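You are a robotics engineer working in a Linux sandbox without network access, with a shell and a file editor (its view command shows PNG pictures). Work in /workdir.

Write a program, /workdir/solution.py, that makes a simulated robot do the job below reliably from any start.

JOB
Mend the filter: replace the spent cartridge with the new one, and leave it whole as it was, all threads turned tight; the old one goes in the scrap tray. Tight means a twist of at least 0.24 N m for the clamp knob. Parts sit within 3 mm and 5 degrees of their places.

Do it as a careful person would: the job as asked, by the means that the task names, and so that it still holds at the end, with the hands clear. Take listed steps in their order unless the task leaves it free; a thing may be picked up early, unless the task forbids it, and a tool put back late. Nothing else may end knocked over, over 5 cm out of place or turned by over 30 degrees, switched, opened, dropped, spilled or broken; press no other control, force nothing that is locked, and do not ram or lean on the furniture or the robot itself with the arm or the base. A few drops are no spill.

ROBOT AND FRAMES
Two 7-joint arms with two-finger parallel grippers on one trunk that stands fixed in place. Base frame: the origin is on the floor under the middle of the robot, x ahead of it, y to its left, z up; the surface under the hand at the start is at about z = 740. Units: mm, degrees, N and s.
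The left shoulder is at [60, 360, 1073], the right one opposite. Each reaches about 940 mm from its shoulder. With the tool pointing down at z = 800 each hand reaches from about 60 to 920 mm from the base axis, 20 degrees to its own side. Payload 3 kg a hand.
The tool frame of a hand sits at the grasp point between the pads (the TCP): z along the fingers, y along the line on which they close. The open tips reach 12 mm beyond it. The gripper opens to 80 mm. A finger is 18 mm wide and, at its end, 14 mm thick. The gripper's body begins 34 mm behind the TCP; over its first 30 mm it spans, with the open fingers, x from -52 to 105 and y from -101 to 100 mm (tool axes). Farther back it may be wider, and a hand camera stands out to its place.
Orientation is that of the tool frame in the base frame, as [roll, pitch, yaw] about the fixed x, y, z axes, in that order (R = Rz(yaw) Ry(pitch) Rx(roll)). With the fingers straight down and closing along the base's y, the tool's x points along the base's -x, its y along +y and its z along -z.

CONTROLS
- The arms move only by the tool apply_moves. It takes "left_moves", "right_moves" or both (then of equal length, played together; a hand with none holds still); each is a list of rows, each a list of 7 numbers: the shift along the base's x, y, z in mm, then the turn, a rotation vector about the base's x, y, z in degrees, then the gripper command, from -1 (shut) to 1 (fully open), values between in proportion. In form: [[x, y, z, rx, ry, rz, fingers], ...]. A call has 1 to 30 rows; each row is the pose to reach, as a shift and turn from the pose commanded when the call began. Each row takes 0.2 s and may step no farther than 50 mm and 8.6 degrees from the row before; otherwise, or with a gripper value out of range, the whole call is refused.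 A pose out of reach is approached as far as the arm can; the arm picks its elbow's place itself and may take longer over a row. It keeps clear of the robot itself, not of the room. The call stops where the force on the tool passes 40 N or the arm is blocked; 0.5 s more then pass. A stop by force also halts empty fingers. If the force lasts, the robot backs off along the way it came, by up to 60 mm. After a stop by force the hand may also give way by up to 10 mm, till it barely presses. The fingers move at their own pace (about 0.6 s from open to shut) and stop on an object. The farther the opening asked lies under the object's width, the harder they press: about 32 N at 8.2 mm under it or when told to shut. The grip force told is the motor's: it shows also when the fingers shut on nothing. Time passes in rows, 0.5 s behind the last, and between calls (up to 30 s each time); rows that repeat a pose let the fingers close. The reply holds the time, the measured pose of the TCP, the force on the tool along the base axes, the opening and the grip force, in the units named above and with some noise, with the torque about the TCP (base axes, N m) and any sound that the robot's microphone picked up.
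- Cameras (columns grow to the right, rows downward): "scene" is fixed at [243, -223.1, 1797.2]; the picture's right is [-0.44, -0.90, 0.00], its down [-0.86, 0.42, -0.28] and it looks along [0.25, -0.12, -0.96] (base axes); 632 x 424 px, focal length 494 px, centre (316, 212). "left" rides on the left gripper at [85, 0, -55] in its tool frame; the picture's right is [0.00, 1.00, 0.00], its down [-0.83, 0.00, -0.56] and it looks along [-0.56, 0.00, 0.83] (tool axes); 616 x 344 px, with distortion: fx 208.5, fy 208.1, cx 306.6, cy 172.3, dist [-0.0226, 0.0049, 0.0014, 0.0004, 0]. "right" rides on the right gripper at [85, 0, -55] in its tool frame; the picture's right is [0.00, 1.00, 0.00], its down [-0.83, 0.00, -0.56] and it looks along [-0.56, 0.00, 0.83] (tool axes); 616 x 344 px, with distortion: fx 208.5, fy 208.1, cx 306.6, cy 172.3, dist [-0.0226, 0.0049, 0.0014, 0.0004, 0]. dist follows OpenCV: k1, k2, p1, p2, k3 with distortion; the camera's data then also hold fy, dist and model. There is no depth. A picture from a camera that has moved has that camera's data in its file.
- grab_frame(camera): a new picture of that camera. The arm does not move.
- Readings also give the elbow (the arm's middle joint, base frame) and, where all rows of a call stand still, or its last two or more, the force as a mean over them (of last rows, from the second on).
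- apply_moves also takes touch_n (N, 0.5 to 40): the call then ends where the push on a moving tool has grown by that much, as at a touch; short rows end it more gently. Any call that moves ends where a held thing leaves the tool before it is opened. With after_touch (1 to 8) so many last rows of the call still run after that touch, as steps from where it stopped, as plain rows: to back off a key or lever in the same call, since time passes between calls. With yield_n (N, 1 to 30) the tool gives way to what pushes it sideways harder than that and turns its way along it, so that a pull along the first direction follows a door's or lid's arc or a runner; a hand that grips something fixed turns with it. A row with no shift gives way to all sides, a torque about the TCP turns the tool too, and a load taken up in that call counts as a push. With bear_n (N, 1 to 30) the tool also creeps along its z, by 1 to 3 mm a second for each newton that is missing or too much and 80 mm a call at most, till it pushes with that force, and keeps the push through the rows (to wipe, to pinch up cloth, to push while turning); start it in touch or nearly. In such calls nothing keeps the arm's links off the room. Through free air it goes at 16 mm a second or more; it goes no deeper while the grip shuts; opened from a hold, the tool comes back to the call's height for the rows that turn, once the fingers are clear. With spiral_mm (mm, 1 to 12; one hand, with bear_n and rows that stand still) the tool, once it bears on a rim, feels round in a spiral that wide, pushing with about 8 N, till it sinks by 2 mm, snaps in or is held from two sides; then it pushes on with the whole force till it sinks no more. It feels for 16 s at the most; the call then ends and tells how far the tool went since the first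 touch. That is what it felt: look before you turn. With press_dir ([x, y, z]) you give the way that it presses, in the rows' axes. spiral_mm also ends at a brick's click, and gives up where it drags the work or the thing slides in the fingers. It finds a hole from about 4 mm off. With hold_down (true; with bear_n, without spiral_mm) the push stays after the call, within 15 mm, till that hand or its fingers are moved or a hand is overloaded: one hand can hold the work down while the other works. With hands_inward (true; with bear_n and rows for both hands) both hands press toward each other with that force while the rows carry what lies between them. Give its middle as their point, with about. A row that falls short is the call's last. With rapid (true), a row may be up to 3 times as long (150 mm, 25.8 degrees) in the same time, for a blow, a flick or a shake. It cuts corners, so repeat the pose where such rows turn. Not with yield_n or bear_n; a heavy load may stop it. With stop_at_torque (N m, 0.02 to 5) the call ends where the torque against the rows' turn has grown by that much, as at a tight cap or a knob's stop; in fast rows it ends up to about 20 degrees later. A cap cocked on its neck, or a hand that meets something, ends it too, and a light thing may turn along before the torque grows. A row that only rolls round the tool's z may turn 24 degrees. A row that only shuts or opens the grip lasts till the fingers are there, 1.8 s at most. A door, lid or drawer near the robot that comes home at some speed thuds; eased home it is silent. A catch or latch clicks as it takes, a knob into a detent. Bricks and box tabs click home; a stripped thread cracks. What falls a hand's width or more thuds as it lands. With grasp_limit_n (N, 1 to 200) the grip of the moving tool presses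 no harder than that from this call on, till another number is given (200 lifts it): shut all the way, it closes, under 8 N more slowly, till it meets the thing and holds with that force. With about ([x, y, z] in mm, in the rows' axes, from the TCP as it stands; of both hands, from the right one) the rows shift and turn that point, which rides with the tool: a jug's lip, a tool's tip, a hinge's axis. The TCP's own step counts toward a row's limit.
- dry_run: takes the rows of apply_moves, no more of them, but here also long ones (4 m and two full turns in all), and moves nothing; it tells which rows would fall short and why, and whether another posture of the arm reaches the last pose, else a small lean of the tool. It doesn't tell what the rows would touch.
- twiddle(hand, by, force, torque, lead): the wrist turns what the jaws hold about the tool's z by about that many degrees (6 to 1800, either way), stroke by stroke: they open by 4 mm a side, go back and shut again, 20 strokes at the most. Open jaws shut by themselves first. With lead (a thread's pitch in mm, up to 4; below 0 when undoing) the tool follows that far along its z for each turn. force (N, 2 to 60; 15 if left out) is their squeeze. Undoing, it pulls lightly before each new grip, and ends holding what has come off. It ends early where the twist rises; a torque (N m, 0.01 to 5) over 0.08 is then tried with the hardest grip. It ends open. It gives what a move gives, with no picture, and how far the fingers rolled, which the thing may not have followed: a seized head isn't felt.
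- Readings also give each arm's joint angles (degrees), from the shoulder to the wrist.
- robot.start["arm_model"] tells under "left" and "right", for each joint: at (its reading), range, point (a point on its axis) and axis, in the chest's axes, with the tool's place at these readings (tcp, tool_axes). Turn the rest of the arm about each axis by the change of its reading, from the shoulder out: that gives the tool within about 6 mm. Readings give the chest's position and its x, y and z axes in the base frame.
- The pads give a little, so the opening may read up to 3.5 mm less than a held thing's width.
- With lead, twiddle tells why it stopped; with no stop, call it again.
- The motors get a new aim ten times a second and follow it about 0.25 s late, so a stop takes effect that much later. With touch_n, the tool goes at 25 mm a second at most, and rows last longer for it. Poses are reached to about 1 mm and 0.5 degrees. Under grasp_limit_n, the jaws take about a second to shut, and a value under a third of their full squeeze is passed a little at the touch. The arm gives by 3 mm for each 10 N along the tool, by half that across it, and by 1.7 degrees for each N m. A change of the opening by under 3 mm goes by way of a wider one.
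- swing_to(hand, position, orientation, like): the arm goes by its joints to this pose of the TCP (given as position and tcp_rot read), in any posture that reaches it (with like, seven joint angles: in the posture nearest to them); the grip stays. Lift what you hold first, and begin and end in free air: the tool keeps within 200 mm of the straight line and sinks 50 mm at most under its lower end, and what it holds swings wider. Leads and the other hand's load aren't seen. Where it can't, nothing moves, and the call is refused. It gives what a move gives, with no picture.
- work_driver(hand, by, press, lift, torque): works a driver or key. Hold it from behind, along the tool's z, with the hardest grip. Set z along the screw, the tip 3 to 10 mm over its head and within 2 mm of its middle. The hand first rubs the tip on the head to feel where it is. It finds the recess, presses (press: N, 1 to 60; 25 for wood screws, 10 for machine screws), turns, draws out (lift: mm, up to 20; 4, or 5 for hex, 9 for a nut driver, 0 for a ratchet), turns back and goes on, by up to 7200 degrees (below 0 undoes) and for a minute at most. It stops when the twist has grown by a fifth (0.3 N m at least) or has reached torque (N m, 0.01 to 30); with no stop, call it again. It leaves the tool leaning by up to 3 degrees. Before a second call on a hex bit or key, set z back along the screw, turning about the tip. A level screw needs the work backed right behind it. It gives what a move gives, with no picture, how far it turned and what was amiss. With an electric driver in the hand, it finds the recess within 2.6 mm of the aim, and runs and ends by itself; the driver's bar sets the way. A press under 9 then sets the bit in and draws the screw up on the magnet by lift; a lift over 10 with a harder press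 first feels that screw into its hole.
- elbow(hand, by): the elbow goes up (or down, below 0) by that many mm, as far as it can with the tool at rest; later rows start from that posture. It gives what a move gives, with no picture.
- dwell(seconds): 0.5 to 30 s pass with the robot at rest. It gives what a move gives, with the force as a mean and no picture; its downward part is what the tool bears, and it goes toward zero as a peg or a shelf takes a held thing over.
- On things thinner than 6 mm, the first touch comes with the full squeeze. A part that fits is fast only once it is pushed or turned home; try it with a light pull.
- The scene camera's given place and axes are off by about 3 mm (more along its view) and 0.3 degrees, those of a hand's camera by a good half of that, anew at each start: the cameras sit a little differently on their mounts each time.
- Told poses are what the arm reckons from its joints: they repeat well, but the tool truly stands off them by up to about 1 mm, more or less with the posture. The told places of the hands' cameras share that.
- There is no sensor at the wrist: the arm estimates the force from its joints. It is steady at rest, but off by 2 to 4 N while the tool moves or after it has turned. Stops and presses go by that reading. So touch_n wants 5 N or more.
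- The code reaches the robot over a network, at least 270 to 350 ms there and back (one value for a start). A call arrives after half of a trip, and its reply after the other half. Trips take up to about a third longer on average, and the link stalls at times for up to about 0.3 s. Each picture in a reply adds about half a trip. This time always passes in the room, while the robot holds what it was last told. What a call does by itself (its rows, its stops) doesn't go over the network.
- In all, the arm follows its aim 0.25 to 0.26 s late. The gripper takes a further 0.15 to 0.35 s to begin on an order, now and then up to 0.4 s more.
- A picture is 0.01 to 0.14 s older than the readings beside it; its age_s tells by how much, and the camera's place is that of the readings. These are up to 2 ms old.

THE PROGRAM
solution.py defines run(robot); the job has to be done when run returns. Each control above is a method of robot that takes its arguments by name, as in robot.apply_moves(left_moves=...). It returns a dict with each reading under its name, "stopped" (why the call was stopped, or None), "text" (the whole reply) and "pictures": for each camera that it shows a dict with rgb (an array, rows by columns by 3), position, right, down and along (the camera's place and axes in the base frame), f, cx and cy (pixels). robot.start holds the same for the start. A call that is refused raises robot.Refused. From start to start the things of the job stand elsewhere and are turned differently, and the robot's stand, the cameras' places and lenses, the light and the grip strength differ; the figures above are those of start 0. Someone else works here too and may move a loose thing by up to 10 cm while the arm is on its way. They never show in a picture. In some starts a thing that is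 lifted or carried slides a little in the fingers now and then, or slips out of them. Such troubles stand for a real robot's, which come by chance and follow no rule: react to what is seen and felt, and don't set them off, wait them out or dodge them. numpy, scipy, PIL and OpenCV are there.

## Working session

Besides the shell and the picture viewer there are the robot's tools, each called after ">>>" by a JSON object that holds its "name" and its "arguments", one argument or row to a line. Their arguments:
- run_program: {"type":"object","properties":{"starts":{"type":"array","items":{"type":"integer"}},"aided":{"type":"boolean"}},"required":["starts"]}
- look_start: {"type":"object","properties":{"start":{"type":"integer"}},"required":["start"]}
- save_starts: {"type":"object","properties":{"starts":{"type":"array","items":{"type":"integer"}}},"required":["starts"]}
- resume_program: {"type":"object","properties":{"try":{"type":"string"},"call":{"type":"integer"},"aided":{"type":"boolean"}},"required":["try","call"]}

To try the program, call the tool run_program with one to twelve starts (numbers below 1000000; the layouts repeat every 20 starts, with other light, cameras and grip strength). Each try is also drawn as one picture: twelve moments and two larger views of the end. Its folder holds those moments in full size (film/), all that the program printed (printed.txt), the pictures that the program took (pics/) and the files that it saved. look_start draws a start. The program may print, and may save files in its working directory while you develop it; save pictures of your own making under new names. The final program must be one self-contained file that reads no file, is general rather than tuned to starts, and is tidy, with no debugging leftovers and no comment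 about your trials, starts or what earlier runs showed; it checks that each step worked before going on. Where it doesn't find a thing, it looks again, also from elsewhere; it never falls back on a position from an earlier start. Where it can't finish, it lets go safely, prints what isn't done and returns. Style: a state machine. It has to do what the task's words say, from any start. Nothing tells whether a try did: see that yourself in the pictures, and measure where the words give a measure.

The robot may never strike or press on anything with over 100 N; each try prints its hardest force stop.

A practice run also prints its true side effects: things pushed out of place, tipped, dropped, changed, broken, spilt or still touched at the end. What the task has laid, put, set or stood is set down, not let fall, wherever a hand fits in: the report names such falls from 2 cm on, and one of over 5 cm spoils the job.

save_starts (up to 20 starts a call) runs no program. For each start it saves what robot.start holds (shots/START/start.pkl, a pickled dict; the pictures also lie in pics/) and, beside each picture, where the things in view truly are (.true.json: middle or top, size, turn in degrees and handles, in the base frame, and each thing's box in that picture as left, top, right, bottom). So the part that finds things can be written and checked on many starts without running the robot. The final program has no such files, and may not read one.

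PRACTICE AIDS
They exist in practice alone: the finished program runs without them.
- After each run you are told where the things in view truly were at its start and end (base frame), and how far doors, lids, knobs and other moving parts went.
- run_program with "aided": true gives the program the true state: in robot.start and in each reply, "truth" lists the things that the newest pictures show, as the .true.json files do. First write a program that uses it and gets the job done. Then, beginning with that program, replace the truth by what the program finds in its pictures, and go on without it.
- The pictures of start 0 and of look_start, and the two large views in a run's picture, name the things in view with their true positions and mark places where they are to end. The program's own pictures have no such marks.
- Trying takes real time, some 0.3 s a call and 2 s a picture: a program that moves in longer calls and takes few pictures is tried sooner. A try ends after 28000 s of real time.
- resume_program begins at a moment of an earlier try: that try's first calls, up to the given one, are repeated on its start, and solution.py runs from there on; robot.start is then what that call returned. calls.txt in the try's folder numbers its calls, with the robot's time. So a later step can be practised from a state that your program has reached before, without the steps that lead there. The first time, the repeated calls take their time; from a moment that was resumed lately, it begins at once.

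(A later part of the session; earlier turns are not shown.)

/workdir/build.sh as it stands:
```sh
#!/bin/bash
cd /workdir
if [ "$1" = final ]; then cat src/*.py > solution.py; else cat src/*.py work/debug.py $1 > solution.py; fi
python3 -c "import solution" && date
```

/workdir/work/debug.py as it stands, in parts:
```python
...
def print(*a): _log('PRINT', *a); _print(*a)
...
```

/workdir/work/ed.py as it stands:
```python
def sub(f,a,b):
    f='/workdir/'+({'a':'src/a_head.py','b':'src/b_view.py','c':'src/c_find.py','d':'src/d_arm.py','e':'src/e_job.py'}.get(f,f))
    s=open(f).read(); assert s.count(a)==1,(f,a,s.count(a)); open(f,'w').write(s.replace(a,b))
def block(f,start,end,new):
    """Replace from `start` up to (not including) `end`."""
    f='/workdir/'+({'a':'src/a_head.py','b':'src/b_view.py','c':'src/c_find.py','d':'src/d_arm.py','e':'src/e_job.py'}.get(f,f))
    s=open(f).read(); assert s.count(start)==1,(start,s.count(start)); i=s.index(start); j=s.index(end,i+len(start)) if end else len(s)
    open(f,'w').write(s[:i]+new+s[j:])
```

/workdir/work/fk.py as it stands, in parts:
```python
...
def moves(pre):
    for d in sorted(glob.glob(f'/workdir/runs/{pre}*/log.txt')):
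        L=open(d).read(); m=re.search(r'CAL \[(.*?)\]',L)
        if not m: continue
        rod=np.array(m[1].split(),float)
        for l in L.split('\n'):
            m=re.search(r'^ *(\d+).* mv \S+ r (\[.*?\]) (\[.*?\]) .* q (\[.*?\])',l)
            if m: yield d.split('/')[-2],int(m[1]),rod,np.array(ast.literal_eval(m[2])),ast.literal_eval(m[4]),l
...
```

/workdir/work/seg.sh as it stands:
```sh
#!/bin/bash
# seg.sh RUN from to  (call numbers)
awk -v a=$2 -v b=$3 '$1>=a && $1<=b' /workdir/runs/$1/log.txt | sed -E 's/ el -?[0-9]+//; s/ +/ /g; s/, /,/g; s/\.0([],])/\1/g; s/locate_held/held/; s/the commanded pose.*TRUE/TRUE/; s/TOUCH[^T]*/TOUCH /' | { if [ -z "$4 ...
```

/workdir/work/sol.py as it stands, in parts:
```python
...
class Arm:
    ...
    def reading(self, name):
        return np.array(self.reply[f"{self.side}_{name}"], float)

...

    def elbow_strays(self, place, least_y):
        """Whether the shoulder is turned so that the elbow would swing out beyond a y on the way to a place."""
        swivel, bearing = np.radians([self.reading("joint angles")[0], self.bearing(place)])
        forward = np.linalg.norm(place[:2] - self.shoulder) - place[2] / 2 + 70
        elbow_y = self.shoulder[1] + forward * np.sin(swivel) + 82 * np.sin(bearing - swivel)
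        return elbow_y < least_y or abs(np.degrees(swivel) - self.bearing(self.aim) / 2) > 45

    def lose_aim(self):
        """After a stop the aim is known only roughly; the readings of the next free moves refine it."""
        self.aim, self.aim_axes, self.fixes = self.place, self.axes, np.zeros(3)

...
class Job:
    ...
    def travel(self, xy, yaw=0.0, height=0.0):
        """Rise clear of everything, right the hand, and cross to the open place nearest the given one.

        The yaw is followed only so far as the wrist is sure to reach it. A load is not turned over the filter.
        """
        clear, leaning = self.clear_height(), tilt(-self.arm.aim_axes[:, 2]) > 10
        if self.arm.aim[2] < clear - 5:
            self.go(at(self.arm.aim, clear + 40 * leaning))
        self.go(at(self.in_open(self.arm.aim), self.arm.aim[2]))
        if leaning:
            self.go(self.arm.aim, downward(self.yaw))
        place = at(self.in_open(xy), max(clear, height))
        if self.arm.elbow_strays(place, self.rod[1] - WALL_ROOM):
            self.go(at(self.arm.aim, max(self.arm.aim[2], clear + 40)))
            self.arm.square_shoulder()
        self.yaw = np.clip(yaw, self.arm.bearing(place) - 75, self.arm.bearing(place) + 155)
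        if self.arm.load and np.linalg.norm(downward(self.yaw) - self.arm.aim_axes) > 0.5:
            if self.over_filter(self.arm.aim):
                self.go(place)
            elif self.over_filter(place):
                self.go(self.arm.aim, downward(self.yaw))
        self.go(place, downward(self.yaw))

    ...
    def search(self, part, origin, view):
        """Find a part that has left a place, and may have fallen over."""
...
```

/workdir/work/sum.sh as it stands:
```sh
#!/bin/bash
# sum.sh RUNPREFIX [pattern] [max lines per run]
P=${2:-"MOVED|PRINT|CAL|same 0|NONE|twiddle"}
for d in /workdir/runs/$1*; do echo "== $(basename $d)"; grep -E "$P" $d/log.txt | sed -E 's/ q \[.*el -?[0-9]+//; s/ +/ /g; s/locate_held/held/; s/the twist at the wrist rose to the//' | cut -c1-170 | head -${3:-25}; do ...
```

```bash
cd /workdir && for s in 48 49; do n=$(grep "caught" runs/022_start$s/log.txt | awk '{print $1}'); W=230 work/seg.sh 022_start$s $((n-12)) $((n+6)) | grep -vE "pic #|STATE"; echo; done; work/sum.sh 022_start48 "MOVED|PRINT|lean=1" | cut -c1-150
```

```text
182 365.3 locate housing v1 t1 -> [ 420.04 -142.49 807.5 ] tilt 0 hd 0 0.74 TRUE [420,-143,807] foot 740.0 tilt 0 
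183 367.9 mv 6 r [420.1,-142.7,894.8] [-179.9,0,-179.8] F [-0.8,-1.8,-1.2] gap 74.5 0.0 
184 370.7 mv 10 r [420,-142.5,855.9] [-179.9,0,-179.8] F [0.8,0.5,1.5] gap 74.5 0.0 
185 372.6 mv 1 r [419.8,-142.5,855.9] [-179.9,0,-179.8] F [1.1,0.3,2.1] gap 59.1 36.9 
187 375.6 mv 8 r [420.5,-142.6,1061.5] [-179.9,0,-179.9] F [-0.2,1,-0.1] gap 59.1 36.9 TRUE [420,-143,1013] foot 946.0 tilt 0
188 377.4 mv 5 r [540.7,-134.8,1060.8] [-179.9,0,-179.9] F [0.7,1,-0.8] gap 59.1 37.1 TRUE [540,-135,1012] foot 945.0 tilt 0
189 377.4 held housing foot [ 0. 0. 115.9] swing 0.0 roll 0.0 same 1 centre [ 540.14 -135.05 1012.24] TRUE [540,-135,1012] foot 945.0 tilt 0 
190 379.0 mv 1 r [539.8,-134.8,1039.6] [-179.9,0,-179.8] F [1.1,0.7,0.2] gap 59.1 37.7 TRUE [540,-135,991] foot 924.0 tilt 0
191 381.3 mv 7 r [539.8,-134.6,1028.9] [-179.9,0,-179.8] F [-0.8,-0.6,-0.4] gap 59.1 37.6 TRUE [540,-135,980] foot 913.0 tilt 0
192 388.1 mv 30 r [539.9,-134.5,909.4] [-179.9,0,-179.8] F [-1.1,1.5,0.7] gap 58.9 36.3 TRUE [540,-135,859] foot 791.0 tilt 0
193 389.7 mv 3 r [540.4,-134.5,897.7] [-179.9,0,-179.8] F [0.3,-0.6,-3.4] gap 58.9 36.1 TRUE [540,-135,847] foot 780.0 tilt 0
194 392.1 mv 8 r [540.5,-134.7,888] [-179.9,0,-179.8] F [0.5,1,0.3] gap 58.9 36.2 stopped in row 8 TOUCH TRUE [540,-135,837] foot 770.0 tilt 0
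194 392.1 PRINT the housing caught on its way down
195 393.2 mv 1 r [539.9,-134.3,892.6] [-179.9,-0.1,-179.8] F [-0.9,-1,-0.1] gap 58.9 35.4 TRUE [539,-135,842] foot 774.0 tilt 0
196 393.2 held housing foot [ 0.15 0.39 118.11] swing -0.1 roll -0.1 same 0 centre [ 539.89 -134.38 842.19] TRUE [540,-135,842] foot 775.0 tilt 0 
197 395.1 mv 1 r [540,-134.2,894.8] [-179.9,0,179.6] F [1.3,0.3,-1.8] gap 58.9 35.7 TRUE [540,-135,844] foot 777.0 tilt 0
198 397.2 mv 6 r [540.4,-134.3,888.1] [-179.9,0,179.7] F [0.4,-0.7,2.1] gap 58.9 36.0 stopped in row 6 TOUCH TRUE [540,-135,837] foot 770.0 tilt 0
199 398.4 mv 1 r [540.4,-134.3,888.1] [-179.9,0,179.7] F [0.4,-0.6,1.5] gap 74.8 0.0 
200 399.9 mv 3 r [539.5,-134,957.2] [-179.9,0.1,179.7] F [0.3,-0.2,1.9] gap 74.8 0.0 

185 370.2 locate housing v1 t1 -> [ 595.63 -488.5 807.5 ] tilt 0 hd 0 0.71 TRUE [596,-488,807] foot 740.0 tilt 0 
186 372.8 mv 6 r [595.7,-488.3,894.9] [179.9,0.1,164.9] F [-1.3,0.2,-0.5] gap 74.0 0.0 
187 375.7 mv 10 r [595.6,-488.4,856.1] [179.9,0.1,164.9] F [-0.6,-0.8,0.2] gap 74.0 0.0 
188 377.7 mv 1 r [595.6,-488.4,856.2] [179.9,0.1,164.9] F [-0.6,-0.7,0.3] gap 59.1 38.4 
190 380.7 mv 8 r [595.5,-488.8,1061.4] [179.9,0.1,164.9] F [0.3,-0.3,-1.4] gap 59.1 38.5 TRUE [596,-489,1013] foot 945.0 tilt 0
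191 382.5 mv 5 r [540.3,-384.6,1060.4] [-179.9,-0.1,179.9] F [0.8,-2.4,-1.5] gap 59.1 37.8 TRUE [541,-384,1012] foot 944.0 tilt 0
192 382.5 held housing foot [ -0.13 0.05 115.95] swing 0.0 roll 0.1 same 0 centre [ 540.19 -384.76 1012.79] TRUE [541,-385,1013] foot 945.0 tilt 0 
193 384.7 mv 1 r [539.5,-385.2,1039.5] [-179.9,0,179.8] F [0.6,-1,0] gap 59.1 38.2 TRUE [540,-385,991] foot 923.0 tilt 0
194 387.0 mv 7 r [540.6,-384.9,1029.3] [-179.9,0,179.8] F [-0.3,-0.2,-1.5] gap 59.1 38.1 TRUE [541,-385,981] foot 913.0 tilt 0
195 393.9 mv 30 r [540.4,-384.6,910.2] [-179.9,0,179.8] F [-1,0.6,-0.4] gap 59.1 37.4 TRUE [541,-384,861] foot 794.0 tilt 0
196 395.4 mv 3 r [540.3,-384.7,898] [-179.9,-0.1,179.8] F [-0.3,-0.7,-0.3] gap 59.1 37.6 TRUE [541,-385,849] foot 782.0 tilt 0
197 396.9 mv 8 r [540.1,-384.7,895.8] [-179.9,-0.1,179.8] F [-0.5,-0.2,-0.7] gap 59.1 37.9 stopped in row 3 TOUCH TRUE [541,-385,847] foot 780.0 tilt 0
197 396.9 PRINT the housing caught on its way down
198 397.9 mv 1 r [540.2,-384.9,901] [-179.9,0,179.8] F [0.3,0.1,-1.6] gap 59.1 38.2 TRUE [541,-385,852] foot 785.0 tilt 0
199 397.9 held housing foot [ 0. 0. 116.2] swing 0.0 roll 0.0 same 1 centre [ 540.13 -384.95 852.35] TRUE [541,-385,852] foot 785.0 tilt 0 
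200 399.7 mv 1 r [540.1,-384.8,901] [-179.9,0,179.8] F [0.3,0,-1.7] gap 59.1 38.0 TRUE [541,-385,852] foot 785.0 tilt 0
201 400.7 mv 1 r [540.3,-384.9,898.5] [-179.9,-0.1,179.8] F [0.3,0.1,0] gap 59.1 37.8 TRUE [541,-385,850] foot 782.0 tilt 0
202 403.4 mv 8 r [540.4,-385.1,886.2] [-179.9,0,179.8] F [-1.3,-0.8,-0.5] gap 59.1 37.7 stopped in row 8 TOUCH TRUE [541,-385,837] foot 770.0 tilt 0
203 404.8 mv 1 r [540.4,-385,886.3] [-179.9,0,179.8] F [-1.5,-1.3,-0.1] gap 74.2 0.2 

== 022_start48
194 392.1 PRINT the housing caught on its way down
205 411.0 MOVED clamp knob [437. -14. 751.] -> [517. -14. 751.] 0
207 412.1 PRINT the clamp knob is not where it was
214 434.3 PRINT the clamp knob cannot be taken from above
298 662.6 PRINT tightening the clamp knob
310 692.2 PRINT done
```

```bash
cd /workdir && ./build.sh
```

```text
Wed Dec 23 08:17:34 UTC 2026
```

>>> {"name": "run_program", "arguments": {
  "starts": [59,55,58,60,61,62,63,64,65,66,67,68],
  "aided": true
}}

```text
start 59: the program ran to its end; ended at 588 s after 279 calls; force stops 0; side effects: none; picture: runs/023_start59/film.png
truly, at the start (base frame, mm): new cartridge middle [520.0, -115.0, 790.0], turned -132.0 degrees; filter housing middle [540.0, -335.0, 837.0], turned -90.0 degrees; clamp knob middle [540.0, -335.0, 916.0], turned -90.0 degrees; scrap tray top [505.0, -543.0, 744.0], turned 80.0 degrees; scrap tray middle [505.0, -543.0, 757.0], turned -100.0 degrees; ball washer middle [415.0, -36.0, 745.0], turned 90.0 degrees; ball washer middle [415.0, 22.0, 745.0], turned 90.0 degrees
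truly, at the end (base frame, mm): new cartridge middle [540.0, -335.0, 828.0], turned -135.0 degrees; filter housing middle [540.0, -335.0, 837.0], turned -90.0 degrees; clamp knob middle [540.0, -335.0, 916.0], turned -173.0 degrees; spent cartridge middle [499.0, -546.0, 794.0], turned -90.0 degrees; scrap tray top [505.0, -543.0, 744.0], turned 80.0 degrees; scrap tray middle [505.0, -543.0, 757.0], turned -100.0 degrees; water filter leaflet middle [795.0, -478.0, 873.0], turned -99.0 degrees; blue badge middle [460.0, 545.0, 785.0], turned -90.0 degrees
the pressure disc caught on its way down
tightening the clamp knob
done

start 55: the program ran to its end; ended at 642 s after 299 calls; force stops 0; side effects: none; picture: runs/023_start55/film.png
truly, at the start (base frame, mm): new cartridge middle [530.0, -187.0, 790.0], turned 169.0 degrees; filter housing middle [590.0, -385.0, 837.0], turned -90.0 degrees; clamp knob middle [590.0, -385.0, 916.0], turned -90.0 degrees; scrap tray top [561.0, -584.0, 744.0], turned 56.0 degrees; ball washer middle [465.0, -28.0, 745.0], turned 90.0 degrees; ball washer middle [465.0, -86.0, 745.0], turned 90.0 degrees
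truly, at the end (base frame, mm): new cartridge middle [590.0, -384.0, 828.0], turned 169.0 degrees; filter housing middle [591.0, -385.0, 837.0], turned -90.0 degrees; clamp knob middle [590.0, -385.0, 916.0], turned -169.0 degrees; spent cartridge middle [558.0, -586.0, 794.0], turned -90.0 degrees; scrap tray top [561.0, -584.0, 744.0], turned 56.0 degrees; scrap tray middle [561.0, -584.0, 757.0], turned -124.0 degrees; water filter leaflet middle [797.0, -525.0, 873.0], turned -94.0 degrees
the pressure disc slipped out of the fingers
tightening the clamp knob
done

start 58: the program ran to its end; ended at 667 s after 302 calls; force stops 0; side effects: none; picture: runs/023_start58/film.png
truly, at the start (base frame, mm): new cartridge middle [659.0, -150.0, 790.0], turned 50.0 degrees; filter housing middle [590.0, -285.0, 837.0], turned -90.0 degrees; clamp knob middle [590.0, -285.0, 916.0], turned -90.0 degrees; scrap tray top [530.0, -440.0, 744.0], turned 90.0 degrees; seal ring middle [530.0, 14.0, 744.0], turned 90.0 degrees; brass collar middle [595.0, 14.0, 746.0], turned 90.0 degrees; ball washer middle [465.0, 14.0, 745.0], turned 90.0 degrees; seal ring middle [530.0, 72.0, 744.0], turned 90.0 degrees; tap bonnet middle [660.0, 14.0, 755.0], turned 90.0 degrees; brass collar middle [595.0, 72.0, 746.0], turned 90.0 degrees; ball washer middle [465.0, 72.0, 745.0], turned 90.0 degrees; tap bonnet middle [660.0, 72.0, 755.0], turned 90.0 degrees; seal ring middle [530.0, 130.0, 744.0], turned 90.0 degrees; brass collar middle [595.0, 130.0, 746.0], turned 90.0 degrees; ball washer middle [465.0, 130.0, 745.0], turned 90.0 degrees; tap bonnet middle [660.0, 130.0, 755.0], turned 90.0 degrees
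truly, at the end (base frame, mm): new cartridge middle [591.0, -285.0, 828.0], turned 50.0 degrees; filter housing middle [591.0, -285.0, 837.0], turned -80.0 degrees; clamp knob middle [590.0, -285.0, 916.0], turned -146.0 degrees; spent cartridge middle [531.0, -441.0, 794.0], turned -93.0 degrees; scrap tray top [530.0, -440.0, 744.0], turned 90.0 degrees; scrap tray middle [530.0, -440.0, 757.0], turned -90.0 degrees; water filter leaflet middle [805.0, -435.0, 873.0], turned -88.0 degrees
the housing slipped out of the fingers
the place for the spent cartridge is no longer free
the clamp knob is not where it was
tightening the clamp knob
done

start 60: the program ran to its end; ended at 618 s after 275 calls; force stops 0; side effects: none; picture: runs/023_start60/film.png
truly, at the start (base frame, mm): new cartridge middle [441.0, -262.0, 790.0], turned 59.0 degrees; filter housing middle [540.0, -335.0, 837.0], turned -90.0 degrees; clamp knob middle [540.0, -335.0, 916.0], turned -90.0 degrees; scrap tray top [484.0, -460.0, 744.0], turned 63.0 degrees; ball washer middle [415.0, -36.0, 745.0], turned 90.0 degrees; ball washer middle [415.0, 22.0, 745.0], turned 90.0 degrees; ball washer middle [415.0, 80.0, 745.0], turned 90.0 degrees; seal ring middle [480.0, -36.0, 744.0], turned 90.0 degrees; seal ring middle [480.0, 22.0, 744.0], turned 90.0 degrees; seal ring middle [480.0, 80.0, 744.0], turned 90.0 degrees; brass collar middle [545.0, -36.0, 746.0], turned 90.0 degrees; brass collar middle [545.0, 22.0, 746.0], turned 90.0 degrees; brass collar middle [545.0, 80.0, 746.0], turned 90.0 degrees
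truly, at the end (base frame, mm): new cartridge middle [540.0, -335.0, 828.0], turned 59.0 degrees; filter housing middle [539.0, -335.0, 837.0], turned -84.0 degrees; clamp knob middle [540.0, -335.0, 916.0], turned -178.0 degrees; spent cartridge middle [481.0, -460.0, 794.0], turned -85.0 degrees; scrap tray top [484.0, -460.0, 744.0], turned 63.0 degrees; scrap tray middle [484.0, -460.0, 757.0], turned -117.0 degrees; water filter leaflet middle [773.0, -481.0, 873.0], turned -95.0 degrees; blue badge middle [460.0, 545.0, 785.0], turned -90.0 degrees
tightening the clamp knob
tightening the clamp knob
done

start 61: the program ran to its end; ended at 565 s after 270 calls; force stops 0; side effects: none; picture: runs/023_start61/film.png
truly, at the start (base frame, mm): new cartridge middle [461.0, -19.0, 790.0], turned -26.0 degrees; filter housing middle [540.0, -135.0, 837.0], turned -90.0 degrees; clamp knob middle [540.0, -135.0, 916.0], turned -90.0 degrees; scrap tray top [440.0, -306.0, 744.0], turned 92.0 degrees; scrap tray middle [440.0, -306.0, 757.0], turned -88.0 degrees; water filter leaflet middle [741.0, -269.0, 873.0], turned -94.0 degrees; brass collar middle [545.0, 164.0, 746.0], turned 90.0 degrees; tap bonnet middle [610.0, 164.0, 755.0], turned 90.0 degrees; seal ring middle [480.0, 164.0, 744.0], turned 90.0 degrees; ball washer middle [415.0, 164.0, 745.0], turned 90.0 degrees; brass collar middle [545.0, 222.0, 746.0], turned 90.0 degrees; tap bonnet middle [610.0, 222.0, 755.0], turned 90.0 degrees; seal ring middle [480.0, 222.0, 744.0], turned 90.0 degrees; ball washer middle [415.0, 222.0, 745.0], turned 90.0 degrees
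truly, at the end (base frame, mm): new cartridge middle [541.0, -135.0, 828.0], turned -26.0 degrees; filter housing middle [540.0, -134.0, 837.0], turned -90.0 degrees; clamp knob middle [540.0, -135.0, 916.0], turned 152.0 degrees; spent cartridge middle [436.0, -310.0, 794.0], turned -91.0 degrees; scrap tray top [440.0, -306.0, 744.0], turned 92.0 degrees; scrap tray middle [440.0, -306.0, 757.0], turned -88.0 degrees; water filter leaflet middle [741.0, -269.0, 873.0], turned -94.0 degrees
tightening the clamp knob
done

start 62: the program ran to its end; ended at 600 s after 285 calls; force stops 0; side effects: none; picture: runs/023_start62/film.png
truly, at the start (base frame, mm): new cartridge middle [652.0, -98.0, 790.0], turned -76.0 degrees; filter housing middle [540.0, -135.0, 837.0], turned -90.0 degrees; clamp knob middle [540.0, -135.0, 916.0], turned -90.0 degrees; scrap tray top [566.0, -287.0, 744.0], turned 97.0 degrees; seal ring middle [480.0, 164.0, 744.0], turned 90.0 degrees; brass collar middle [545.0, 164.0, 746.0], turned 90.0 degrees; ball washer middle [415.0, 164.0, 745.0], turned 90.0 degrees; scrap tray middle [566.0, -287.0, 757.0], turned -83.0 degrees; tap bonnet middle [610.0, 164.0, 755.0], turned 90.0 degrees; water filter leaflet middle [809.0, -270.0, 873.0], turned -89.0 degrees; seal ring middle [480.0, 222.0, 744.0], turned 90.0 degrees; brass collar middle [545.0, 222.0, 746.0], turned 90.0 degrees; ball washer middle [415.0, 222.0, 745.0], turned 90.0 degrees; tap bonnet middle [610.0, 222.0, 755.0], turned 90.0 degrees; seal ring middle [480.0, 280.0, 744.0], turned 90.0 degrees
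truly, at the end (base frame, mm): new cartridge middle [540.0, -135.0, 828.0], turned -45.0 degrees; filter housing middle [540.0, -135.0, 837.0], turned -90.0 degrees; clamp knob middle [540.0, -135.0, 916.0], turned 148.0 degrees; spent cartridge middle [562.0, -285.0, 794.0], turned -90.0 degrees; scrap tray top [566.0, -287.0, 744.0], turned 97.0 degrees; scrap tray middle [566.0, -287.0, 757.0], turned -83.0 degrees; water filter leaflet middle [809.0, -270.0, 873.0], turned -89.0 degrees
the pressure disc is not where it was
tightening the clamp knob
done

start 63: the program ran to its end; ended at 619 s after 291 calls; force stops 0; side effects: none; picture: runs/023_start63/film.png
truly, at the start (base frame, mm): new cartridge middle [319.0, -29.0, 790.0], turned -95.0 degrees; filter housing middle [440.0, -135.0, 837.0], turned -90.0 degrees; clamp knob middle [440.0, -135.0, 916.0], turned -90.0 degrees; scrap tray top [405.0, -283.0, 744.0], turned 64.0 degrees; scrap tray middle [405.0, -283.0, 757.0], turned -116.0 degrees; ball washer middle [315.0, 164.0, 745.0], turned 90.0 degrees; seal ring middle [380.0, 164.0, 744.0], turned 90.0 degrees; water filter leaflet middle [671.0, -263.0, 873.0], turned -97.0 degrees; brass collar middle [445.0, 164.0, 746.0], turned 90.0 degrees; ball washer middle [315.0, 222.0, 745.0], turned 90.0 degrees; seal ring middle [380.0, 222.0, 744.0], turned 90.0 degrees; tap bonnet middle [510.0, 164.0, 755.0], turned 90.0 degrees; brass collar middle [445.0, 222.0, 746.0], turned 90.0 degrees
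truly, at the end (base frame, mm): new cartridge middle [440.0, -134.0, 828.0], turned -99.0 degrees; filter housing middle [440.0, -135.0, 837.0], turned -95.0 degrees; clamp knob middle [440.0, -135.0, 916.0], turned 149.0 degrees; spent cartridge middle [403.0, -288.0, 794.0], turned -91.0 degrees; scrap tray top [405.0, -283.0, 744.0], turned 64.0 degrees; scrap tray middle [405.0, -283.0, 757.0], turned -116.0 degrees; water filter leaflet middle [671.0, -263.0, 873.0], turned -97.0 degrees
the spent cartridge slipped out of the fingers
tightening the clamp knob
done

start 64: the program ran to its end; ended at 614 s after 270 calls; force stops 0; side effects: none; picture: runs/023_start64/film.png
truly, at the start (base frame, mm): new cartridge middle [443.0, 18.0, 790.0], turned -104.0 degrees; filter housing middle [490.0, -185.0, 837.0], turned -90.0 degrees; clamp knob middle [490.0, -185.0, 916.0], turned -90.0 degrees; scrap tray top [404.0, -323.0, 744.0], turned 100.0 degrees; water filter leaflet middle [645.0, -295.0, 873.0], turned -93.0 degrees; scrap tray middle [404.0, -323.0, 757.0], turned -80.0 degrees
truly, at the end (base frame, mm): new cartridge middle [490.0, -184.0, 828.0], turned -104.0 degrees; filter housing middle [490.0, -185.0, 837.0], turned -90.0 degrees; clamp knob middle [490.0, -185.0, 916.0], turned 161.0 degrees; spent cartridge middle [405.0, -328.0, 794.0], turned -90.0 degrees; scrap tray top [404.0, -323.0, 744.0], turned 100.0 degrees; scrap tray middle [404.0, -323.0, 757.0], turned -80.0 degrees; water filter leaflet middle [645.0, -295.0, 873.0], turned -93.0 degrees
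tightening the clamp knob
done

start 65: the program ran to its end; ended at 599 s after 269 calls; force stops 0; side effects: none; picture: runs/023_start65/film.png
truly, at the start (base frame, mm): new cartridge middle [386.0, -52.0, 790.0], turned 21.0 degrees; filter housing middle [540.0, -235.0, 837.0], turned -90.0 degrees; clamp knob middle [540.0, -235.0, 916.0], turned -90.0 degrees; scrap tray top [495.0, -396.0, 744.0], turned 121.0 degrees; tap bonnet middle [610.0, 64.0, 755.0], turned 90.0 degrees; brass collar middle [545.0, 64.0, 746.0], turned 90.0 degrees; tap bonnet middle [610.0, 122.0, 755.0], turned 90.0 degrees; scrap tray middle [495.0, -396.0, 757.0], turned -59.0 degrees; brass collar middle [545.0, 122.0, 746.0], turned 90.0 degrees; drip grille middle [702.0, 97.0, 751.0], turned -90.0 degrees; seal ring middle [480.0, 64.0, 744.0], turned 90.0 degrees; tap bonnet middle [610.0, 180.0, 755.0], turned 90.0 degrees; seal ring middle [480.0, 122.0, 744.0], turned 90.0 degrees
truly, at the end (base frame, mm): filter housing middle [540.0, -234.0, 837.0], turned -89.0 degrees; clamp knob middle [540.0, -235.0, 916.0], turned 169.0 degrees; spent cartridge middle [498.0, -395.0, 794.0], turned -90.0 degrees; scrap tray top [495.0, -396.0, 744.0], turned 121.0 degrees; scrap tray middle [495.0, -396.0, 757.0], turned -59.0 degrees; water filter leaflet middle [770.0, -373.0, 873.0], turned -101.0 degrees
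tightening the clamp knob
done

start 66: the program ran to its end; ended at 581 s after 276 calls; force stops 0; side effects: none; picture: runs/023_start66/film.png
truly, at the start (base frame, mm): new cartridge middle [557.0, -36.0, 790.0], turned -136.0 degrees; filter housing middle [590.0, -185.0, 837.0], turned -90.0 degrees; clamp knob middle [590.0, -185.0, 916.0], turned -90.0 degrees; scrap tray top [564.0, -371.0, 744.0], turned 65.0 degrees
truly, at the end (base frame, mm): new cartridge middle [591.0, -185.0, 828.0], turned -136.0 degrees; filter housing middle [590.0, -185.0, 837.0], turned -86.0 degrees; clamp knob middle [590.0, -185.0, 916.0], turned 149.0 degrees; spent cartridge middle [562.0, -372.0, 794.0], turned -90.0 degrees; scrap tray top [564.0, -371.0, 744.0], turned 65.0 degrees; scrap tray middle [564.0, -371.0, 757.0], turned -115.0 degrees; water filter leaflet middle [893.0, -340.0, 873.0], turned -92.0 degrees
tightening the clamp knob
done

start 67: the program ran to its end; ended at 583 s after 276 calls; force stops 0; side effects: none; picture: runs/023_start67/film.png
truly, at the start (base frame, mm): new cartridge middle [549.0, -16.0, 790.0], turned 49.0 degrees; filter housing middle [540.0, -135.0, 837.0], turned -90.0 degrees; clamp knob middle [540.0, -135.0, 916.0], turned -90.0 degrees; scrap tray top [488.0, -291.0, 744.0], turned 111.0 degrees; water filter leaflet middle [731.0, -277.0, 873.0], turned -95.0 degrees; scrap tray middle [488.0, -291.0, 757.0], turned -69.0 degrees
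truly, at the end (base frame, mm): new cartridge middle [539.0, -134.0, 828.0], turned 18.0 degrees; filter housing middle [541.0, -135.0, 837.0], turned -90.0 degrees; clamp knob middle [540.0, -135.0, 916.0], turned 148.0 degrees; spent cartridge middle [486.0, -292.0, 794.0], turned -90.0 degrees; scrap tray top [488.0, -291.0, 744.0], turned 111.0 degrees; scrap tray middle [488.0, -291.0, 757.0], turned -69.0 degrees; water filter leaflet middle [731.0, -277.0, 873.0], turned -95.0 degrees
tightening the clamp knob
done

start 68: the program ran to its end; ended at 817 s after 343 calls; force stops 0; side effects: none; picture: runs/023_start68/film.png
truly, at the start (base frame, mm): new cartridge middle [580.0, 46.0, 790.0], turned 145.0 degrees; filter housing middle [540.0, -135.0, 837.0], turned -90.0 degrees; clamp knob middle [540.0, -135.0, 916.0], turned -90.0 degrees; scrap tray top [483.0, -313.0, 744.0], turned 101.0 degrees; tap bonnet middle [610.0, 164.0, 755.0], turned 90.0 degrees; brass collar middle [545.0, 164.0, 746.0], turned 90.0 degrees; seal ring middle [480.0, 164.0, 744.0], turned 90.0 degrees; tap bonnet middle [610.0, 222.0, 755.0], turned 90.0 degrees; brass collar middle [545.0, 222.0, 746.0], turned 90.0 degrees; ball washer middle [415.0, 164.0, 745.0], turned 90.0 degrees; seal ring middle [480.0, 222.0, 744.0], turned 90.0 degrees; ball washer middle [415.0, 222.0, 745.0], turned 90.0 degrees; tap bonnet middle [610.0, 280.0, 755.0], turned 90.0 degrees; brass collar middle [545.0, 280.0, 746.0], turned 90.0 degrees; seal ring middle [480.0, 280.0, 744.0], turned 90.0 degrees; drip grille middle [702.0, 197.0, 751.0], turned -90.0 degrees
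truly, at the end (base frame, mm): new cartridge middle [540.0, -135.0, 828.0], turned 149.0 degrees; filter housing middle [540.0, -134.0, 837.0], turned -90.0 degrees; clamp knob middle [540.0, -135.0, 916.0], turned 144.0 degrees; spent cartridge middle [484.0, -314.0, 794.0], turned -95.0 degrees; scrap tray top [483.0, -313.0, 744.0], turned 101.0 degrees; scrap tray middle [483.0, -313.0, 757.0], turned -79.0 degrees; water filter leaflet middle [721.0, -253.0, 873.0], turned -100.0 degrees
the new cartridge slipped out of the fingers
the new cartridge cannot be taken from above
the new cartridge cannot be taken from above
tightening the clamp knob
done
```

```bash
cd /workdir && for d in runs/02[23]*; do echo $(basename $d) $(grep -E "^ *[0-9]+ +[0-9.]+ +(twist|seat_error)" $d/log.txt | awk '{printf "%s=%.4s ", substr($3,1,1), $4}') $(grep -oE "heard: [a-z, ]*" $d/log.txt | sort | uniq -c | tr '\n' ' ') $(grep -c leant $d/log.txt); done; grep twiddle runs/023_start60/log.txt | sed -E 's/ q \[.*el -?[0-9]+//; s/ +/ /g' | cut -c1-420; cat runs/023_start60/printed.txt | head
```

```text
022_start46 s=0.08 s=0.37 s=0.50 t=420. t=0.0 s=0.02 0
022_start47 s=0.44 s=0.10 s=0.53 t=164. t=1.0 s=0.16 0
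022_start48 s=0.41 s=0.25 s=0.68 t=163. t=1.0 s=0.19 0
022_start49 s=0.04 s=0.46 s=0.21 t=163. t=1.0 s=0.09 0
022_start50 s=0.22 s=0.20 s=0.43 t=441. t=2.0 s=0.11 0
022_start51 s=0.63 s=0.49 s=0.11 t=479. t=1.0 s=0.04 0
022_start52 s=1.16 s=0.80 s=0.76 t=163. t=1.0 s=0.00 0
022_start53 s=0.83 s=0.00 s=0.39 t=420. t=11.0 s=0.06 0
022_start54 s=0.49 s=0.23 s=0.56 t=441. t=21.0 s=0.18 0
022_start56 s=0.17 s=0.36 s=0.49 t=410. t=1.0 s=0.39 1 heard: thud 0
022_start57 s=0.00 s=0.36 s=0.23 t=452. t=1.0 s=0.08 2
022_start59 1 heard: thud 0
023_start55 s=1.03 s=0.60 s=0.21 t=184. t=1.0 s=0.12 1 heard: thud 0
023_start58 s=0.08 s=0.26 s=0.06 t=420. t=1.0 s=0.18 1 heard: thud 0
023_start59 s=0.67 s=1.05 s=0.10 t=154. t=17.0 s=0.10 0
023_start60 s=0.34 s=0.61 s=0.75 t=203. t=165. t=63.0 s=0.19 0
023_start61 s=0.49 s=0.13 s=0.33 t=164. t=1.0 s=0.15 0
023_start62 s=0.10 s=0.19 s=0.31 t=164. t=11.0 s=0.06 0
023_start63 s=0.01 s=0.19 s=0.41 s=0.31 t=164. t=11.0 s=0.05 0
023_start64 s=0.42 s=0.51 s=0.89 t=447. t=52.0 s=0.04 0
023_start65 s=0.49 s=0.38 s=0.60 t=164. t=2.0 s=0.01 0
023_start66 s=0.19 s=0.23 s=0.14 t=163. t=2.0 s=0.25 0
023_start67 s=0.99 s=0.08 s=0.05 t=164. t=11.0 s=0.14 0
023_start68 s=0.20 s=0.15 s=0.10 t=171. t=2.0 s=0.12 1 heard: thud 0
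259 545.8 mv twiddle r [540.0, -334.7, 921.7] [-180.0, 0.1, -104.0] F [-4.5, 2.5, 2.2] gap 53.0 0.0 fingers rolled: 203.0 | strokes: 4 | stopped: the twist at the wrist rose to the torque asked for 
263 588.0 mv twiddle r [540.3, -334.1, 922.1] [180.0, 0.3, -108.5] F [-3.9, 3.2, 2.9] gap 54.1 0.1 fingers rolled: 165.0 | strokes: 5 | stopped: the twist at the wrist rose to the torque asked for 
267 608.1 mv twiddle r [540.0, -335.1, 920.9] [-180.0, 0.1, -178.9] F [-2.4, 1.7, 0.7] gap 53.9 0.1 fingers rolled: 63.0 | strokes: 3 | stopped: the twist at the wrist rose to the torque asked for 
tightening the clamp knob
tightening the clamp knob
done
```

```bash
cd /workdir && n=$(grep leant runs/022_start57/log.txt | head -1 | awk '{print $1}'); W=300 work/seg.sh 022_start57 $((n-8)) $((n+8)) q | grep -vE "pic #"; grep -E "free_spot|swing" runs/022_start57/log.txt | cut -c1-200
```

```text
166 340.3 mv 1 r [440.4,-135.5,884.1] [180,-0.2,-179.9] F [0.7,1.5,-2] gap 60.7 0.1 q [-29,4,58,148,-7,30,36] 
166 340.3 STATE check_seat ('new cartridge','rod')
167 341.8 mv 3 r [440.2,-135,956.7] [179.9,-0.1,180] F [0.7,1.9,-3.8] gap 60.7 0.0 q [-24,-14,56,146,17,43,18] 
168 342.9 mv 1 r [440.1,-134.8,956.7] [180,-0.2,-179.9] F [0.7,1.8,-2.4] gap 60.7 0.1 q [-24,-14,56,146,17,43,18] 
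169 342.9 seat_error 0.0008505857008458406
169 342.9 STATE take ('pressure disc','rod')
169 342.9 STATE approach ('pressure disc','rod')
170 346.2 mv 9 r [500.2,-383.9,957] [179.9,-0.2,-179.9] F [0.6,0.4,-3.1] gap 54.8 0.1 q [-36,-10,33,146,8,42,-9] 
171 347.5 mv 2 r [543.6,-383.6,957.6] [180,-0.3,180] F [-1,0,-2] gap 54.8 0.0 q [-37,-1,34,138,1,43,-4] 
171 347.5 hover Stance(place=array([ 543.79,-383.39,753.5 ]),yaw=np.float64(0.0),lean=0,room=np.float64(25.0),righting=False)
172 347.5 locate pressure disc v1 t1 -> [ 544.32 -382.8 746. ] tilt 0 hd 0 0.89 TRUE [545,-383,746] foot 740.0 tilt 0 
172 347.5 locate clamp knob v1 t1 -> [ 529.26 -270.61 751. ] tilt 0 hd 0 0.82 TRUE [529,-271,751] foot 740.0 tilt 0 
172 347.5 locate pressure disc v1 t1 -> [ 544.32 -382.8 746. ] tilt 0 hd 0 0.89 TRUE [545,-383,746] foot 740.0 tilt 0 
173 355.1 mv 30 r [544.5,-382.5,808.8] [180,-0.2,180] F [-1.2,2.6,2.5] gap 54.8 0.0 q [-32,22,26,139,-24,24,14] 
174 356.4 mv 2 r [544.2,-381.4,800.3] [-179.8,0,-179.8] F [-0.7,1.2,0.8] gap 54.8 0.1 q [-31,23,24,138,-26,22,16] the right forearm leant on something,up to 27 N 
175 356.4 locate pressure disc v1 t1 -> [ 544.8 -382.98 746. ] tilt 0 hd 0 0.85 TRUE [545,-383,746] foot 740.0 tilt 0 
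176 359.2 mv 6 r [544.8,-382.4,798] [-179.9,0,-179.8] F [0.6,-2.1,-0.8] gap 54.8 0.1 q [-25,23,19,139,-21,21,12] the right forearm leant on something,up to 40 N | hardest press of base,trunk or arm so far: 35 N | stops so far: 1 | stopped in row 3 (right hand): the arm was blocked (forearm on someth
176 359.2 PRINT things near the pressure disc have moved
176 359.2 STATE take ('pressure disc','rod')
176 359.2 STATE approach ('pressure disc','rod')
177 361.3 mv 6 r [544.8,-381.8,957.3] [-179.8,0.1,-179.9] F [-0.1,-2.7,-2.5] gap 54.8 0.1 q [-31,-1,28,138,1,43,-3] hardest press of base,trunk or arm so far: 35 N | stops so far: 1 
178 362.7 mv 2 r [499.8,-382.2,956.8] [-179.8,0.1,-179.8] F [3.2,-3.4,-1.2] gap 54.8 0.1 q [-30,-9,27,147,6,41,-7] hardest press of base,trunk or arm so far: 35 N | stops so far: 1 
179 363.8 mv 1 r [500.4,-383,956.7] [-179.8,0,-179.8] F [2.3,-2.6,-1.3] gap 54.8 0.1 q [-30,-9,27,147,6,42,-7] hardest press of base,trunk or arm so far: 35 N | stops so far: 1 
180 365.1 mv 2 r [545.5,-383.2,957.1] [-179.7,-0.1,-179.8] F [0.4,-2.5,-1.4] gap 54.8 0.2 q [-30,-1,28,138,0,43,-3] hardest press of base,trunk or arm so far: 35 N | stops so far: 1 
180 365.1 hover Stance(place=array([ 544.8 ,-382.98,753.5 ]),yaw=np.float64(0.0),lean=0,room=np.float64(25.0),righting=False)
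181 365.1 locate pressure disc v1 t1 -> [ 544.18 -382.75 746. ] tilt 0 hd 0 0.89 TRUE [545,-383,746] foot 740.0 tilt 0 
181 365.1 locate clamp knob v1 t1 -> [ 529. -270.58 751. ] tilt 0 hd 0 0.85 TRUE [529,-271,751] foot 740.0 tilt 0 
181 365.1 locate pressure disc v1 t1 -> [ 544.17 -382.76 746. ] tilt 0 hd 0 0.89 TRUE [545,-383,746] foot 740.0 tilt 0 
182 372.6 mv 30 r [544.6,-382.8,808.5] [-179.8,0,-179.8] F [0.6,-0.2,1.4] gap 54.8 0.1 q [-26,21,21,139,-20,23,12] hardest press of base,trunk or arm so far: 35 N | stops so far: 1 
 77 161.2   free_spot [ 528.12 -271.33  740.  ]
 81 172.7   locate_held clamp knob foot [ 0.   0.  16.3] swing 0.0 roll 0.0 same 1 centre [ 500.47 -272.06  955.95] TRUE [500.0, -272.0, 955.0] foot 944.0 tilt 0 
 97 206.4   free_spot [512.12   0.67 740.  ]
 99 208.7   locate_held housing foot [  0.    0.  115.7] swing 0.0 roll 0.0 same 1 centre [ 500.14    0.82 1012.03] TRUE [500.0, 1.0, 1012.0] foot 944.0 tilt 0 
116 240.8   free_spot [ 544.12 -383.33  740.  ]
118 243.9   locate_held pressure disc foot [ 0.   0.  13.5] swing 0.0 roll 0.0 same 1 centre [ 500.51 -383.52  951.04] TRUE [501.0, -383.0, 951.0] foot 945.0 tilt 0 
136 281.0   mv swing_to r [440.1, -135.5, 1090.6] [-180.0, 0.1, -180.0] F [-1.7, -0.1, -1.6] gap 45.1 40.1 q [5, -21, 24, 136, 9, 64, 23] el -331  TRUE [440.0, -135.0, 1035.0] foot 984.0 tilt 0
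138 283.5   locate_held spent cartridge foot [  0.    0.  106.3] swing 0.0 roll 0.0 same 1 centre [ 352.83 -325.65  995.46] TRUE [352.0, -325.0, 996.0] foot 946.0 tilt 0 
160 324.5   locate_held new cartridge foot [  0.   0. 106.] swing 0.0 roll 0.0 same 1 centre [ 439.69 -135.86  995.15] TRUE [440.0, -136.0, 995.0] foot 945.0 tilt 0 
192 387.5   locate_held pressure disc foot [ 0.   0.  13.3] swing 0.0 roll 0.0 same 1 centre [ 440.35 -135.37  951.32] TRUE [440.0, -135.0, 951.0] foot 945.0 tilt 0 
213 420.9   locate_held housing foot [  0.    0.  116.1] swing 0.0 roll 0.0 same 1 centre [ 440.69 -135.64 1012.96] TRUE [440.0, -135.0, 1013.0] foot 945.0 tilt 0 
235 464.3   locate_held clamp knob foot [-0.   -0.06 16.2 ] swing 0.0 roll 0.0 same 0 centre [ 440.   -135.55  956.03] TRUE [439.0, -135.0, 956.0] foot 945.0 tilt 0 
```

```bash
cd /workdir && grep -E "^(17[0-9]|18[0-6]) .* mv" runs/022_start57/log.txt | grep -oE "^[0-9]+|r \[[^]]*\]|q \[.*el -?[0-9]+" | paste - - - ; cd work; cat > p4.py <<'EOF'
from fk import *
from collections import defaultdict
best=defaultdict(lambda:(1e9,))
for run,n,rod,p,q,l in moves('02[123]'):
    el=int(re.search(r' el (-?\d+)',l)[1])
    best[run]=min(best[run],(round(el-rod[1]),n,p.round().tolist(),q))
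for r,b in sorted(best.items(),key=lambda x:x[1])[:10]: print(r,b)
EOF
python3 p4.py; grep -c swing_to ../runs/02[23]*/log.txt | tr '\n' ' ' | sed 's#../runs/##g; s#/log.txt##g'
```

```text
170	r [500.2, -383.9, 957.0]	q [-36, -10, 33, 146, 8, 42, -9] el -333
171	r [543.6, -383.6, 957.6]	q [-37, -1, 34, 138, 1, 43, -4] el -359
173	r [544.5, -382.5, 808.8]	q [-32, 22, 26, 139, -24, 24, 14] el -428
174	r [544.2, -381.4, 800.3]	q [-31, 23, 24, 138, -26, 22, 16] el -429
176	r [544.8, -382.4, 798.0]	q [-25, 23, 19, 139, -21, 21, 12] el -417
177	r [544.8, -381.8, 957.3]	q [-31, -1, 28, 138, 1, 43, -3] el -360
178	r [499.8, -382.2, 956.8]	q [-30, -9, 27, 147, 6, 41, -7] el -338
179	r [500.4, -383.0, 956.7]	q [-30, -9, 27, 147, 6, 42, -7] el -339
180	r [545.5, -383.2, 957.1]	q [-30, -1, 28, 138, 0, 43, -3] el -361
182	r [544.6, -382.8, 808.5]	q [-26, 21, 21, 139, -20, 23, 12] el -416
183	r [544.3, -383.1, 798.2]	q [-26, 22, 20, 139, -21, 21, 13] el -418
185	r [545.2, -383.3, 773.5]	q [-23, 26, 16, 137, -24, 19, 15] el -421
186	r [544.7, -382.7, 753.4]	q [-21, 30, 14, 136, -26, 16, 16] el -422
022_start57 (-294, 174, [544.0, -381.0, 800.0], [-31, 23, 24, 138, -26, 22, 16])
022_start47 (-282, 240, [540.0, -134.0, 928.0], [-44, 25, 70, 129, -33, 47, -149])
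023_start68 (-274, 263, [420.0, -143.0, 1062.0], [47, -22, -15, 142, -7, 59, 36])
023_start63 (-265, 144, [439.0, -136.0, 1091.0], [48, -20, -16, 136, -6, 64, 35])
023_start64 (-255, 119, [466.0, -465.0, 753.0], [-26, 24, 7, 149, -20, 8, 31])
021_start36 (-252, 164, [514.0, -464.0, 753.0], [-24, 27, 8, 140, -17, 13, 0])
021_start37 (-251, 101, [440.0, -135.0, 1102.0], [38, -20, -6, 135, -2, 65, 32])
023_start67 (-237, 199, [419.0, -142.0, 1061.0], [26, -22, 5, 143, 2, 59, 30])
022_start52 (-236, 210, [628.0, -270.0, 807.0], [-9, 31, 17, 121, -16, 31, 35])
022_start56 (-232, 159, [467.0, -466.0, 753.0], [-18, 23, 2, 149, -5, 8, -11])
022_start46:0 022_start47:0 022_start48:1 022_start49:0 022_start50:0 022_start51:1 022_start52:1 022_start53:0 022_start54:0 022_start56:0 022_start57:1 022_start59:0 023_start55:0 023_start58:0 023_start59:0 023_start60:0 023_start61:1 023_start62:1 023_start63:3 023_start64:0 023_start65:0 023_start66:0 023_start67:2 023_start68:1 
```

```bash
cd /workdir/work; cat > p5.py <<'EOF'
from fk import *
for r in sys.argv[1:]:
    out=[]
    for run,n,rod,p,q,l in moves(r):
        el=int(re.search(r' el (-?\d+)',l)[1])
        if np.linalg.norm(p[:2]-rod)<5 and (q[6]<-140 or q[6]>80) and (not out or abs(out[-1][2]-q[6])>50): out.append((n,q[0],q[6],round(el-rod[1])))
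    print(r,' '.join('%d:%d/%d'%(n,a,e) for n,a,b,e in out))
EOF
python3 p5.py 022_start47 022_start57 023_start63 023_start68 022_start53
```

```text
022_start47 24:13/-179 26:-19/-213 36:11/-181 38:-17/-211 42:11/-181 44:-16/-209 48:12/-180 50:-15/-208 54:12/-181 56:-14/-206 60:13/-180 62:-14/-206 66:12/-181 68:-13/-205 72:13/-180 74:-13/-205 242:-7/-198 244:-43/-279 246:-4/-194 251:-37/-254 253:1/-190 255:-36/-252 257:1/-190 259:-36/-252 261:2/-189 263:-36/-251 265:2/-189 267:-35/-248 269:3/-188 271:-35/-249 273:3/-188
022_start57 12:21/-198 24:6/-185 26:17/-189 30:8/-186 32:19/-190 36:9/-186 38:20/-190 42:10/-187 44:21/-191 48:11/-187 50:22/-191 54:11/-187 56:22/-191 60:11/-187 62:23/-192 66:11/-188 68:23/-193 72:11/-188 74:23/-193 244:-26/-163 246:0/-182 248:-25/-166 253:0/-183 255:-24/-167 257:0/-183 259:-24/-167 261:0/-183 263:-23/-169 265:0/-183 267:-22/-170 269:0/-183 271:-22/-170
023_start63 25:1/-182 27:14/-187 30:4/-183 32:17/-188 36:7/-184 38:19/-189 42:8/-185 44:20/-189 48:9/-186 50:21/-190 54:10/-186 56:22/-191 60:10/-186 62:23/-191 66:10/-186 68:24/-192 72:10/-187 74:24/-193 245:2/-182 247:16/-189 249:-3/-180 253:13/-187 255:2/-183 257:17/-188 259:-4/-180 261:12/-187 263:2/-182 265:16/-188 267:6/-184 269:18/-188 271:8/-184 273:19/-188 275:9/-185
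023_start68 11:-4/-194 23:15/-178 25:-15/-208 29:13/-180 31:-15/-208 35:13/-179 37:-14/-207 41:13/-180 43:-14/-206 47:13/-180 49:-14/-206 53:13/-180 55:-13/-205 59:13/-180 61:-13/-205 64:13/-180 66:-10/-200 70:15/-179 72:-7/-198 294:50/-151 296:28/-168 298:49/-150 303:22/-172 305:48/-151 307:26/-169 309:48/-151 311:26/-169 313:47/-151 315:25/-170 317:48/-150 319:24/-170 321:47/-151 323:23/-171 325:50/-147
022_start53 12:-1/-190 25:16/-175 27:-12/-204 31:14/-178 33:-13/-204 37:14/-177 39:-10/-200 43:16/-176 45:-8/-197 48:17/-176 50:-6/-196 53:18/-175 55:-5/-194 59:19/-175 61:-4/-194 64:19/-174 66:-3/-193 69:19/-174 71:-3/-192 217:16/-176 219:-6/-196 221:18/-175 226:-5/-195 228:18/-175 230:-4/-194 232:19/-173 234:-4/-194 236:20/-173 238:-3/-193 240:20/-173 242:-3/-193 244:20/-172
```

```bash
cd /workdir/work && cat > e54.py <<'EOF'
from ed import *
block('d','    def elbow_strays(','    def lose_aim','''    def elbow_strays(self, xy, least_y):
        """Whether the shoulder is turned far, or so that the elbow would pass a y with the hand low or high at xy."""
        swivel, bearing = np.radians([self.reading("joint angles")[0], self.bearing(xy)])
        forward = np.linalg.norm(xy[:2] - self.shoulder) - np.array([300.0, 480.0])
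        elbow_y = self.shoulder[1] + forward * np.sin(swivel) + 82 * np.sin(bearing - swivel)
        return elbow_y.min() < least_y or abs(np.degrees(swivel) - self.bearing(self.aim) / 2) > 45

''')
sub('e','if self.arm.elbow_strays(place, self','if self.arm.elbow_strays(xy, self')
EOF
python3 e54.py; grep -h swing_to ../runs/02[123]*/log.txt | sed -E 's/ +/ /g; s/F \[[^]]*\]//' | cut -c1-200
```

```text
207 487.8 mv swing_to r [550.1, -167.0, 996.7] [180.0, 0.1, 179.9]  gap 61.4 0.0 q [-5, 2, 26, 128, -1, 50, 22] el -330 
214 518.2 mv swing_to r [309.1, -434.4, 997.0] [-179.8, 0.1, -179.6]  gap 61.4 0.1 q [-25, -53, 10, 173, 9, 59, -24] el -263 
 6 13.4 mv swing_to r [326.0, 22.6, 1129.9] [-180.0, 0.0, -179.9]  gap 80.0 0.1 q [9, -22, 41, 127, 16, 71, 42] el -316 
102 204.8 mv swing_to r [440.6, -135.4, 1101.0] [179.9, 0.1, -179.9]  gap 59.3 41.3 q [4, -22, 24, 135, 10, 65, 22] el -330 TRUE [441.0, -135.0, 1052.0] foot 985.0 tilt 0
172 341.5 mv swing_to r [439.9, -134.8, 1091.2] [-179.9, 0.2, -180.0]  gap 45.2 41.5 q [6, -21, 23, 136, 9, 64, 23] el -332 TRUE [440.0, -135.0, 1036.0] foot 985.0 tilt 0
221 434.0 mv swing_to r [499.8, -95.9, 997.2] [180.0, -0.1, 179.8]  gap 54.9 0.1 q [-14, -1, 45, 131, 1, 50, 30] el -317 hardest press of base, trunk or arm so far: 38 N | stops so far: 1 
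312 820.6 mv swing_to r [565.2, -68.5, 997.8] [-180.0, -0.4, 120.1]  gap 37.9 34.2 q [4, 12, 27, 116, -6, 53, 94] el -313 TRUE [565.0, -69.0, 990.0] foot 984.0 tilt 0
308 690.0 mv swing_to r [540.4, -134.2, 997.4] [-179.8, 0.0, 179.8]  gap 50.0 0.2 q [15, 2, 11, 127, -1, 50, 26] el -322 
 82 172.7 mv swing_to r [518.9, -241.6, 1000.3] [-179.7, 0.2, 165.0]  gap 34.6 33.3 q [-5, -8, 19, 138, 3, 49, 27] el -336 TRUE [520.0, -242.0, 994.0] foot 983.0 tilt 0
 5 12.6 mv swing_to r [423.8, 26.6, 1129.3] [-180.0, 0.0, -179.9]  gap 80.0 0.0 q [2, -7, 43, 116, 5, 70, 43] el -303 
136 281.0 mv swing_to r [440.1, -135.5, 1090.6] [-180.0, 0.1, -180.0]  gap 45.1 40.1 q [5, -21, 24, 136, 9, 64, 23] el -331 TRUE [440.0, -135.0, 1035.0] foot 984.0 tilt 0
130 260.5 mv swing_to r [539.9, -134.8, 1091.3] [-180.0, 0.0, -179.8]  gap 45.1 40.8 q [1, -4, 23, 120, 2, 64, 24] el -326 TRUE [540.0, -135.0, 1035.0] foot 985.0 tilt 1
 6 14.1 mv swing_to r [424.5, 24.1, 1129.8] [180.0, 0.0, -180.0]  gap 79.9 0.0 q [1, -7, 43, 116, 5, 70, 42] el -303 
 5 11.6 mv swing_to r [321.3, 18.8, 1130.1] [-179.8, 0.0, -180.0]  gap 80.0 0.1 q [9, -24, 41, 128, 16, 71, 42] el -317 head pan, tilt: [-26.1, 57.1] 
145 295.6 mv swing_to r [439.3, -135.8, 1091.4] [-180.0, 0.1, -179.7]  gap 45.1 40.0 q [6, -21, 22, 136, 9, 64, 23] el -334 head pan, tilt: [-26.1, 57.1] TRUE [440.0, -135.0, 1035.0] foot 985.0 tilt 0
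214 423.4 mv swing_to r [499.4, -0.7, 1100.3] [-179.9, 0.1, -179.9]  gap 59.1 39.6 q [7, 3, 33, 111, -2, 66, 40] el -305 head pan, tilt: [-26.1, 57.1] TRUE [500.0, 0.0, 1052.0] foot 985.0 tilt 0
 5 11.8 mv swing_to r [424.4, 24.8, 1130.0] [180.0, 0.0, 180.0]  gap 79.9 0.3 q [5, -7, 39, 116, 5, 70, 43] el -305 
133 269.8 mv swing_to r [539.8, -134.9, 1092.2] [180.0, 0.0, 179.9]  gap 45.1 41.2 q [11, -4, 14, 120, 1, 64, 24] el -330 TRUE [540.0, -135.0, 1036.0] foot 986.0 tilt 0
339 811.5 mv swing_to r [540.6, -134.2, 997.2] [179.8, -0.1, 180.0]  gap 49.9 0.0 q [6, 2, 19, 128, -1, 50, 26] el -324 
```

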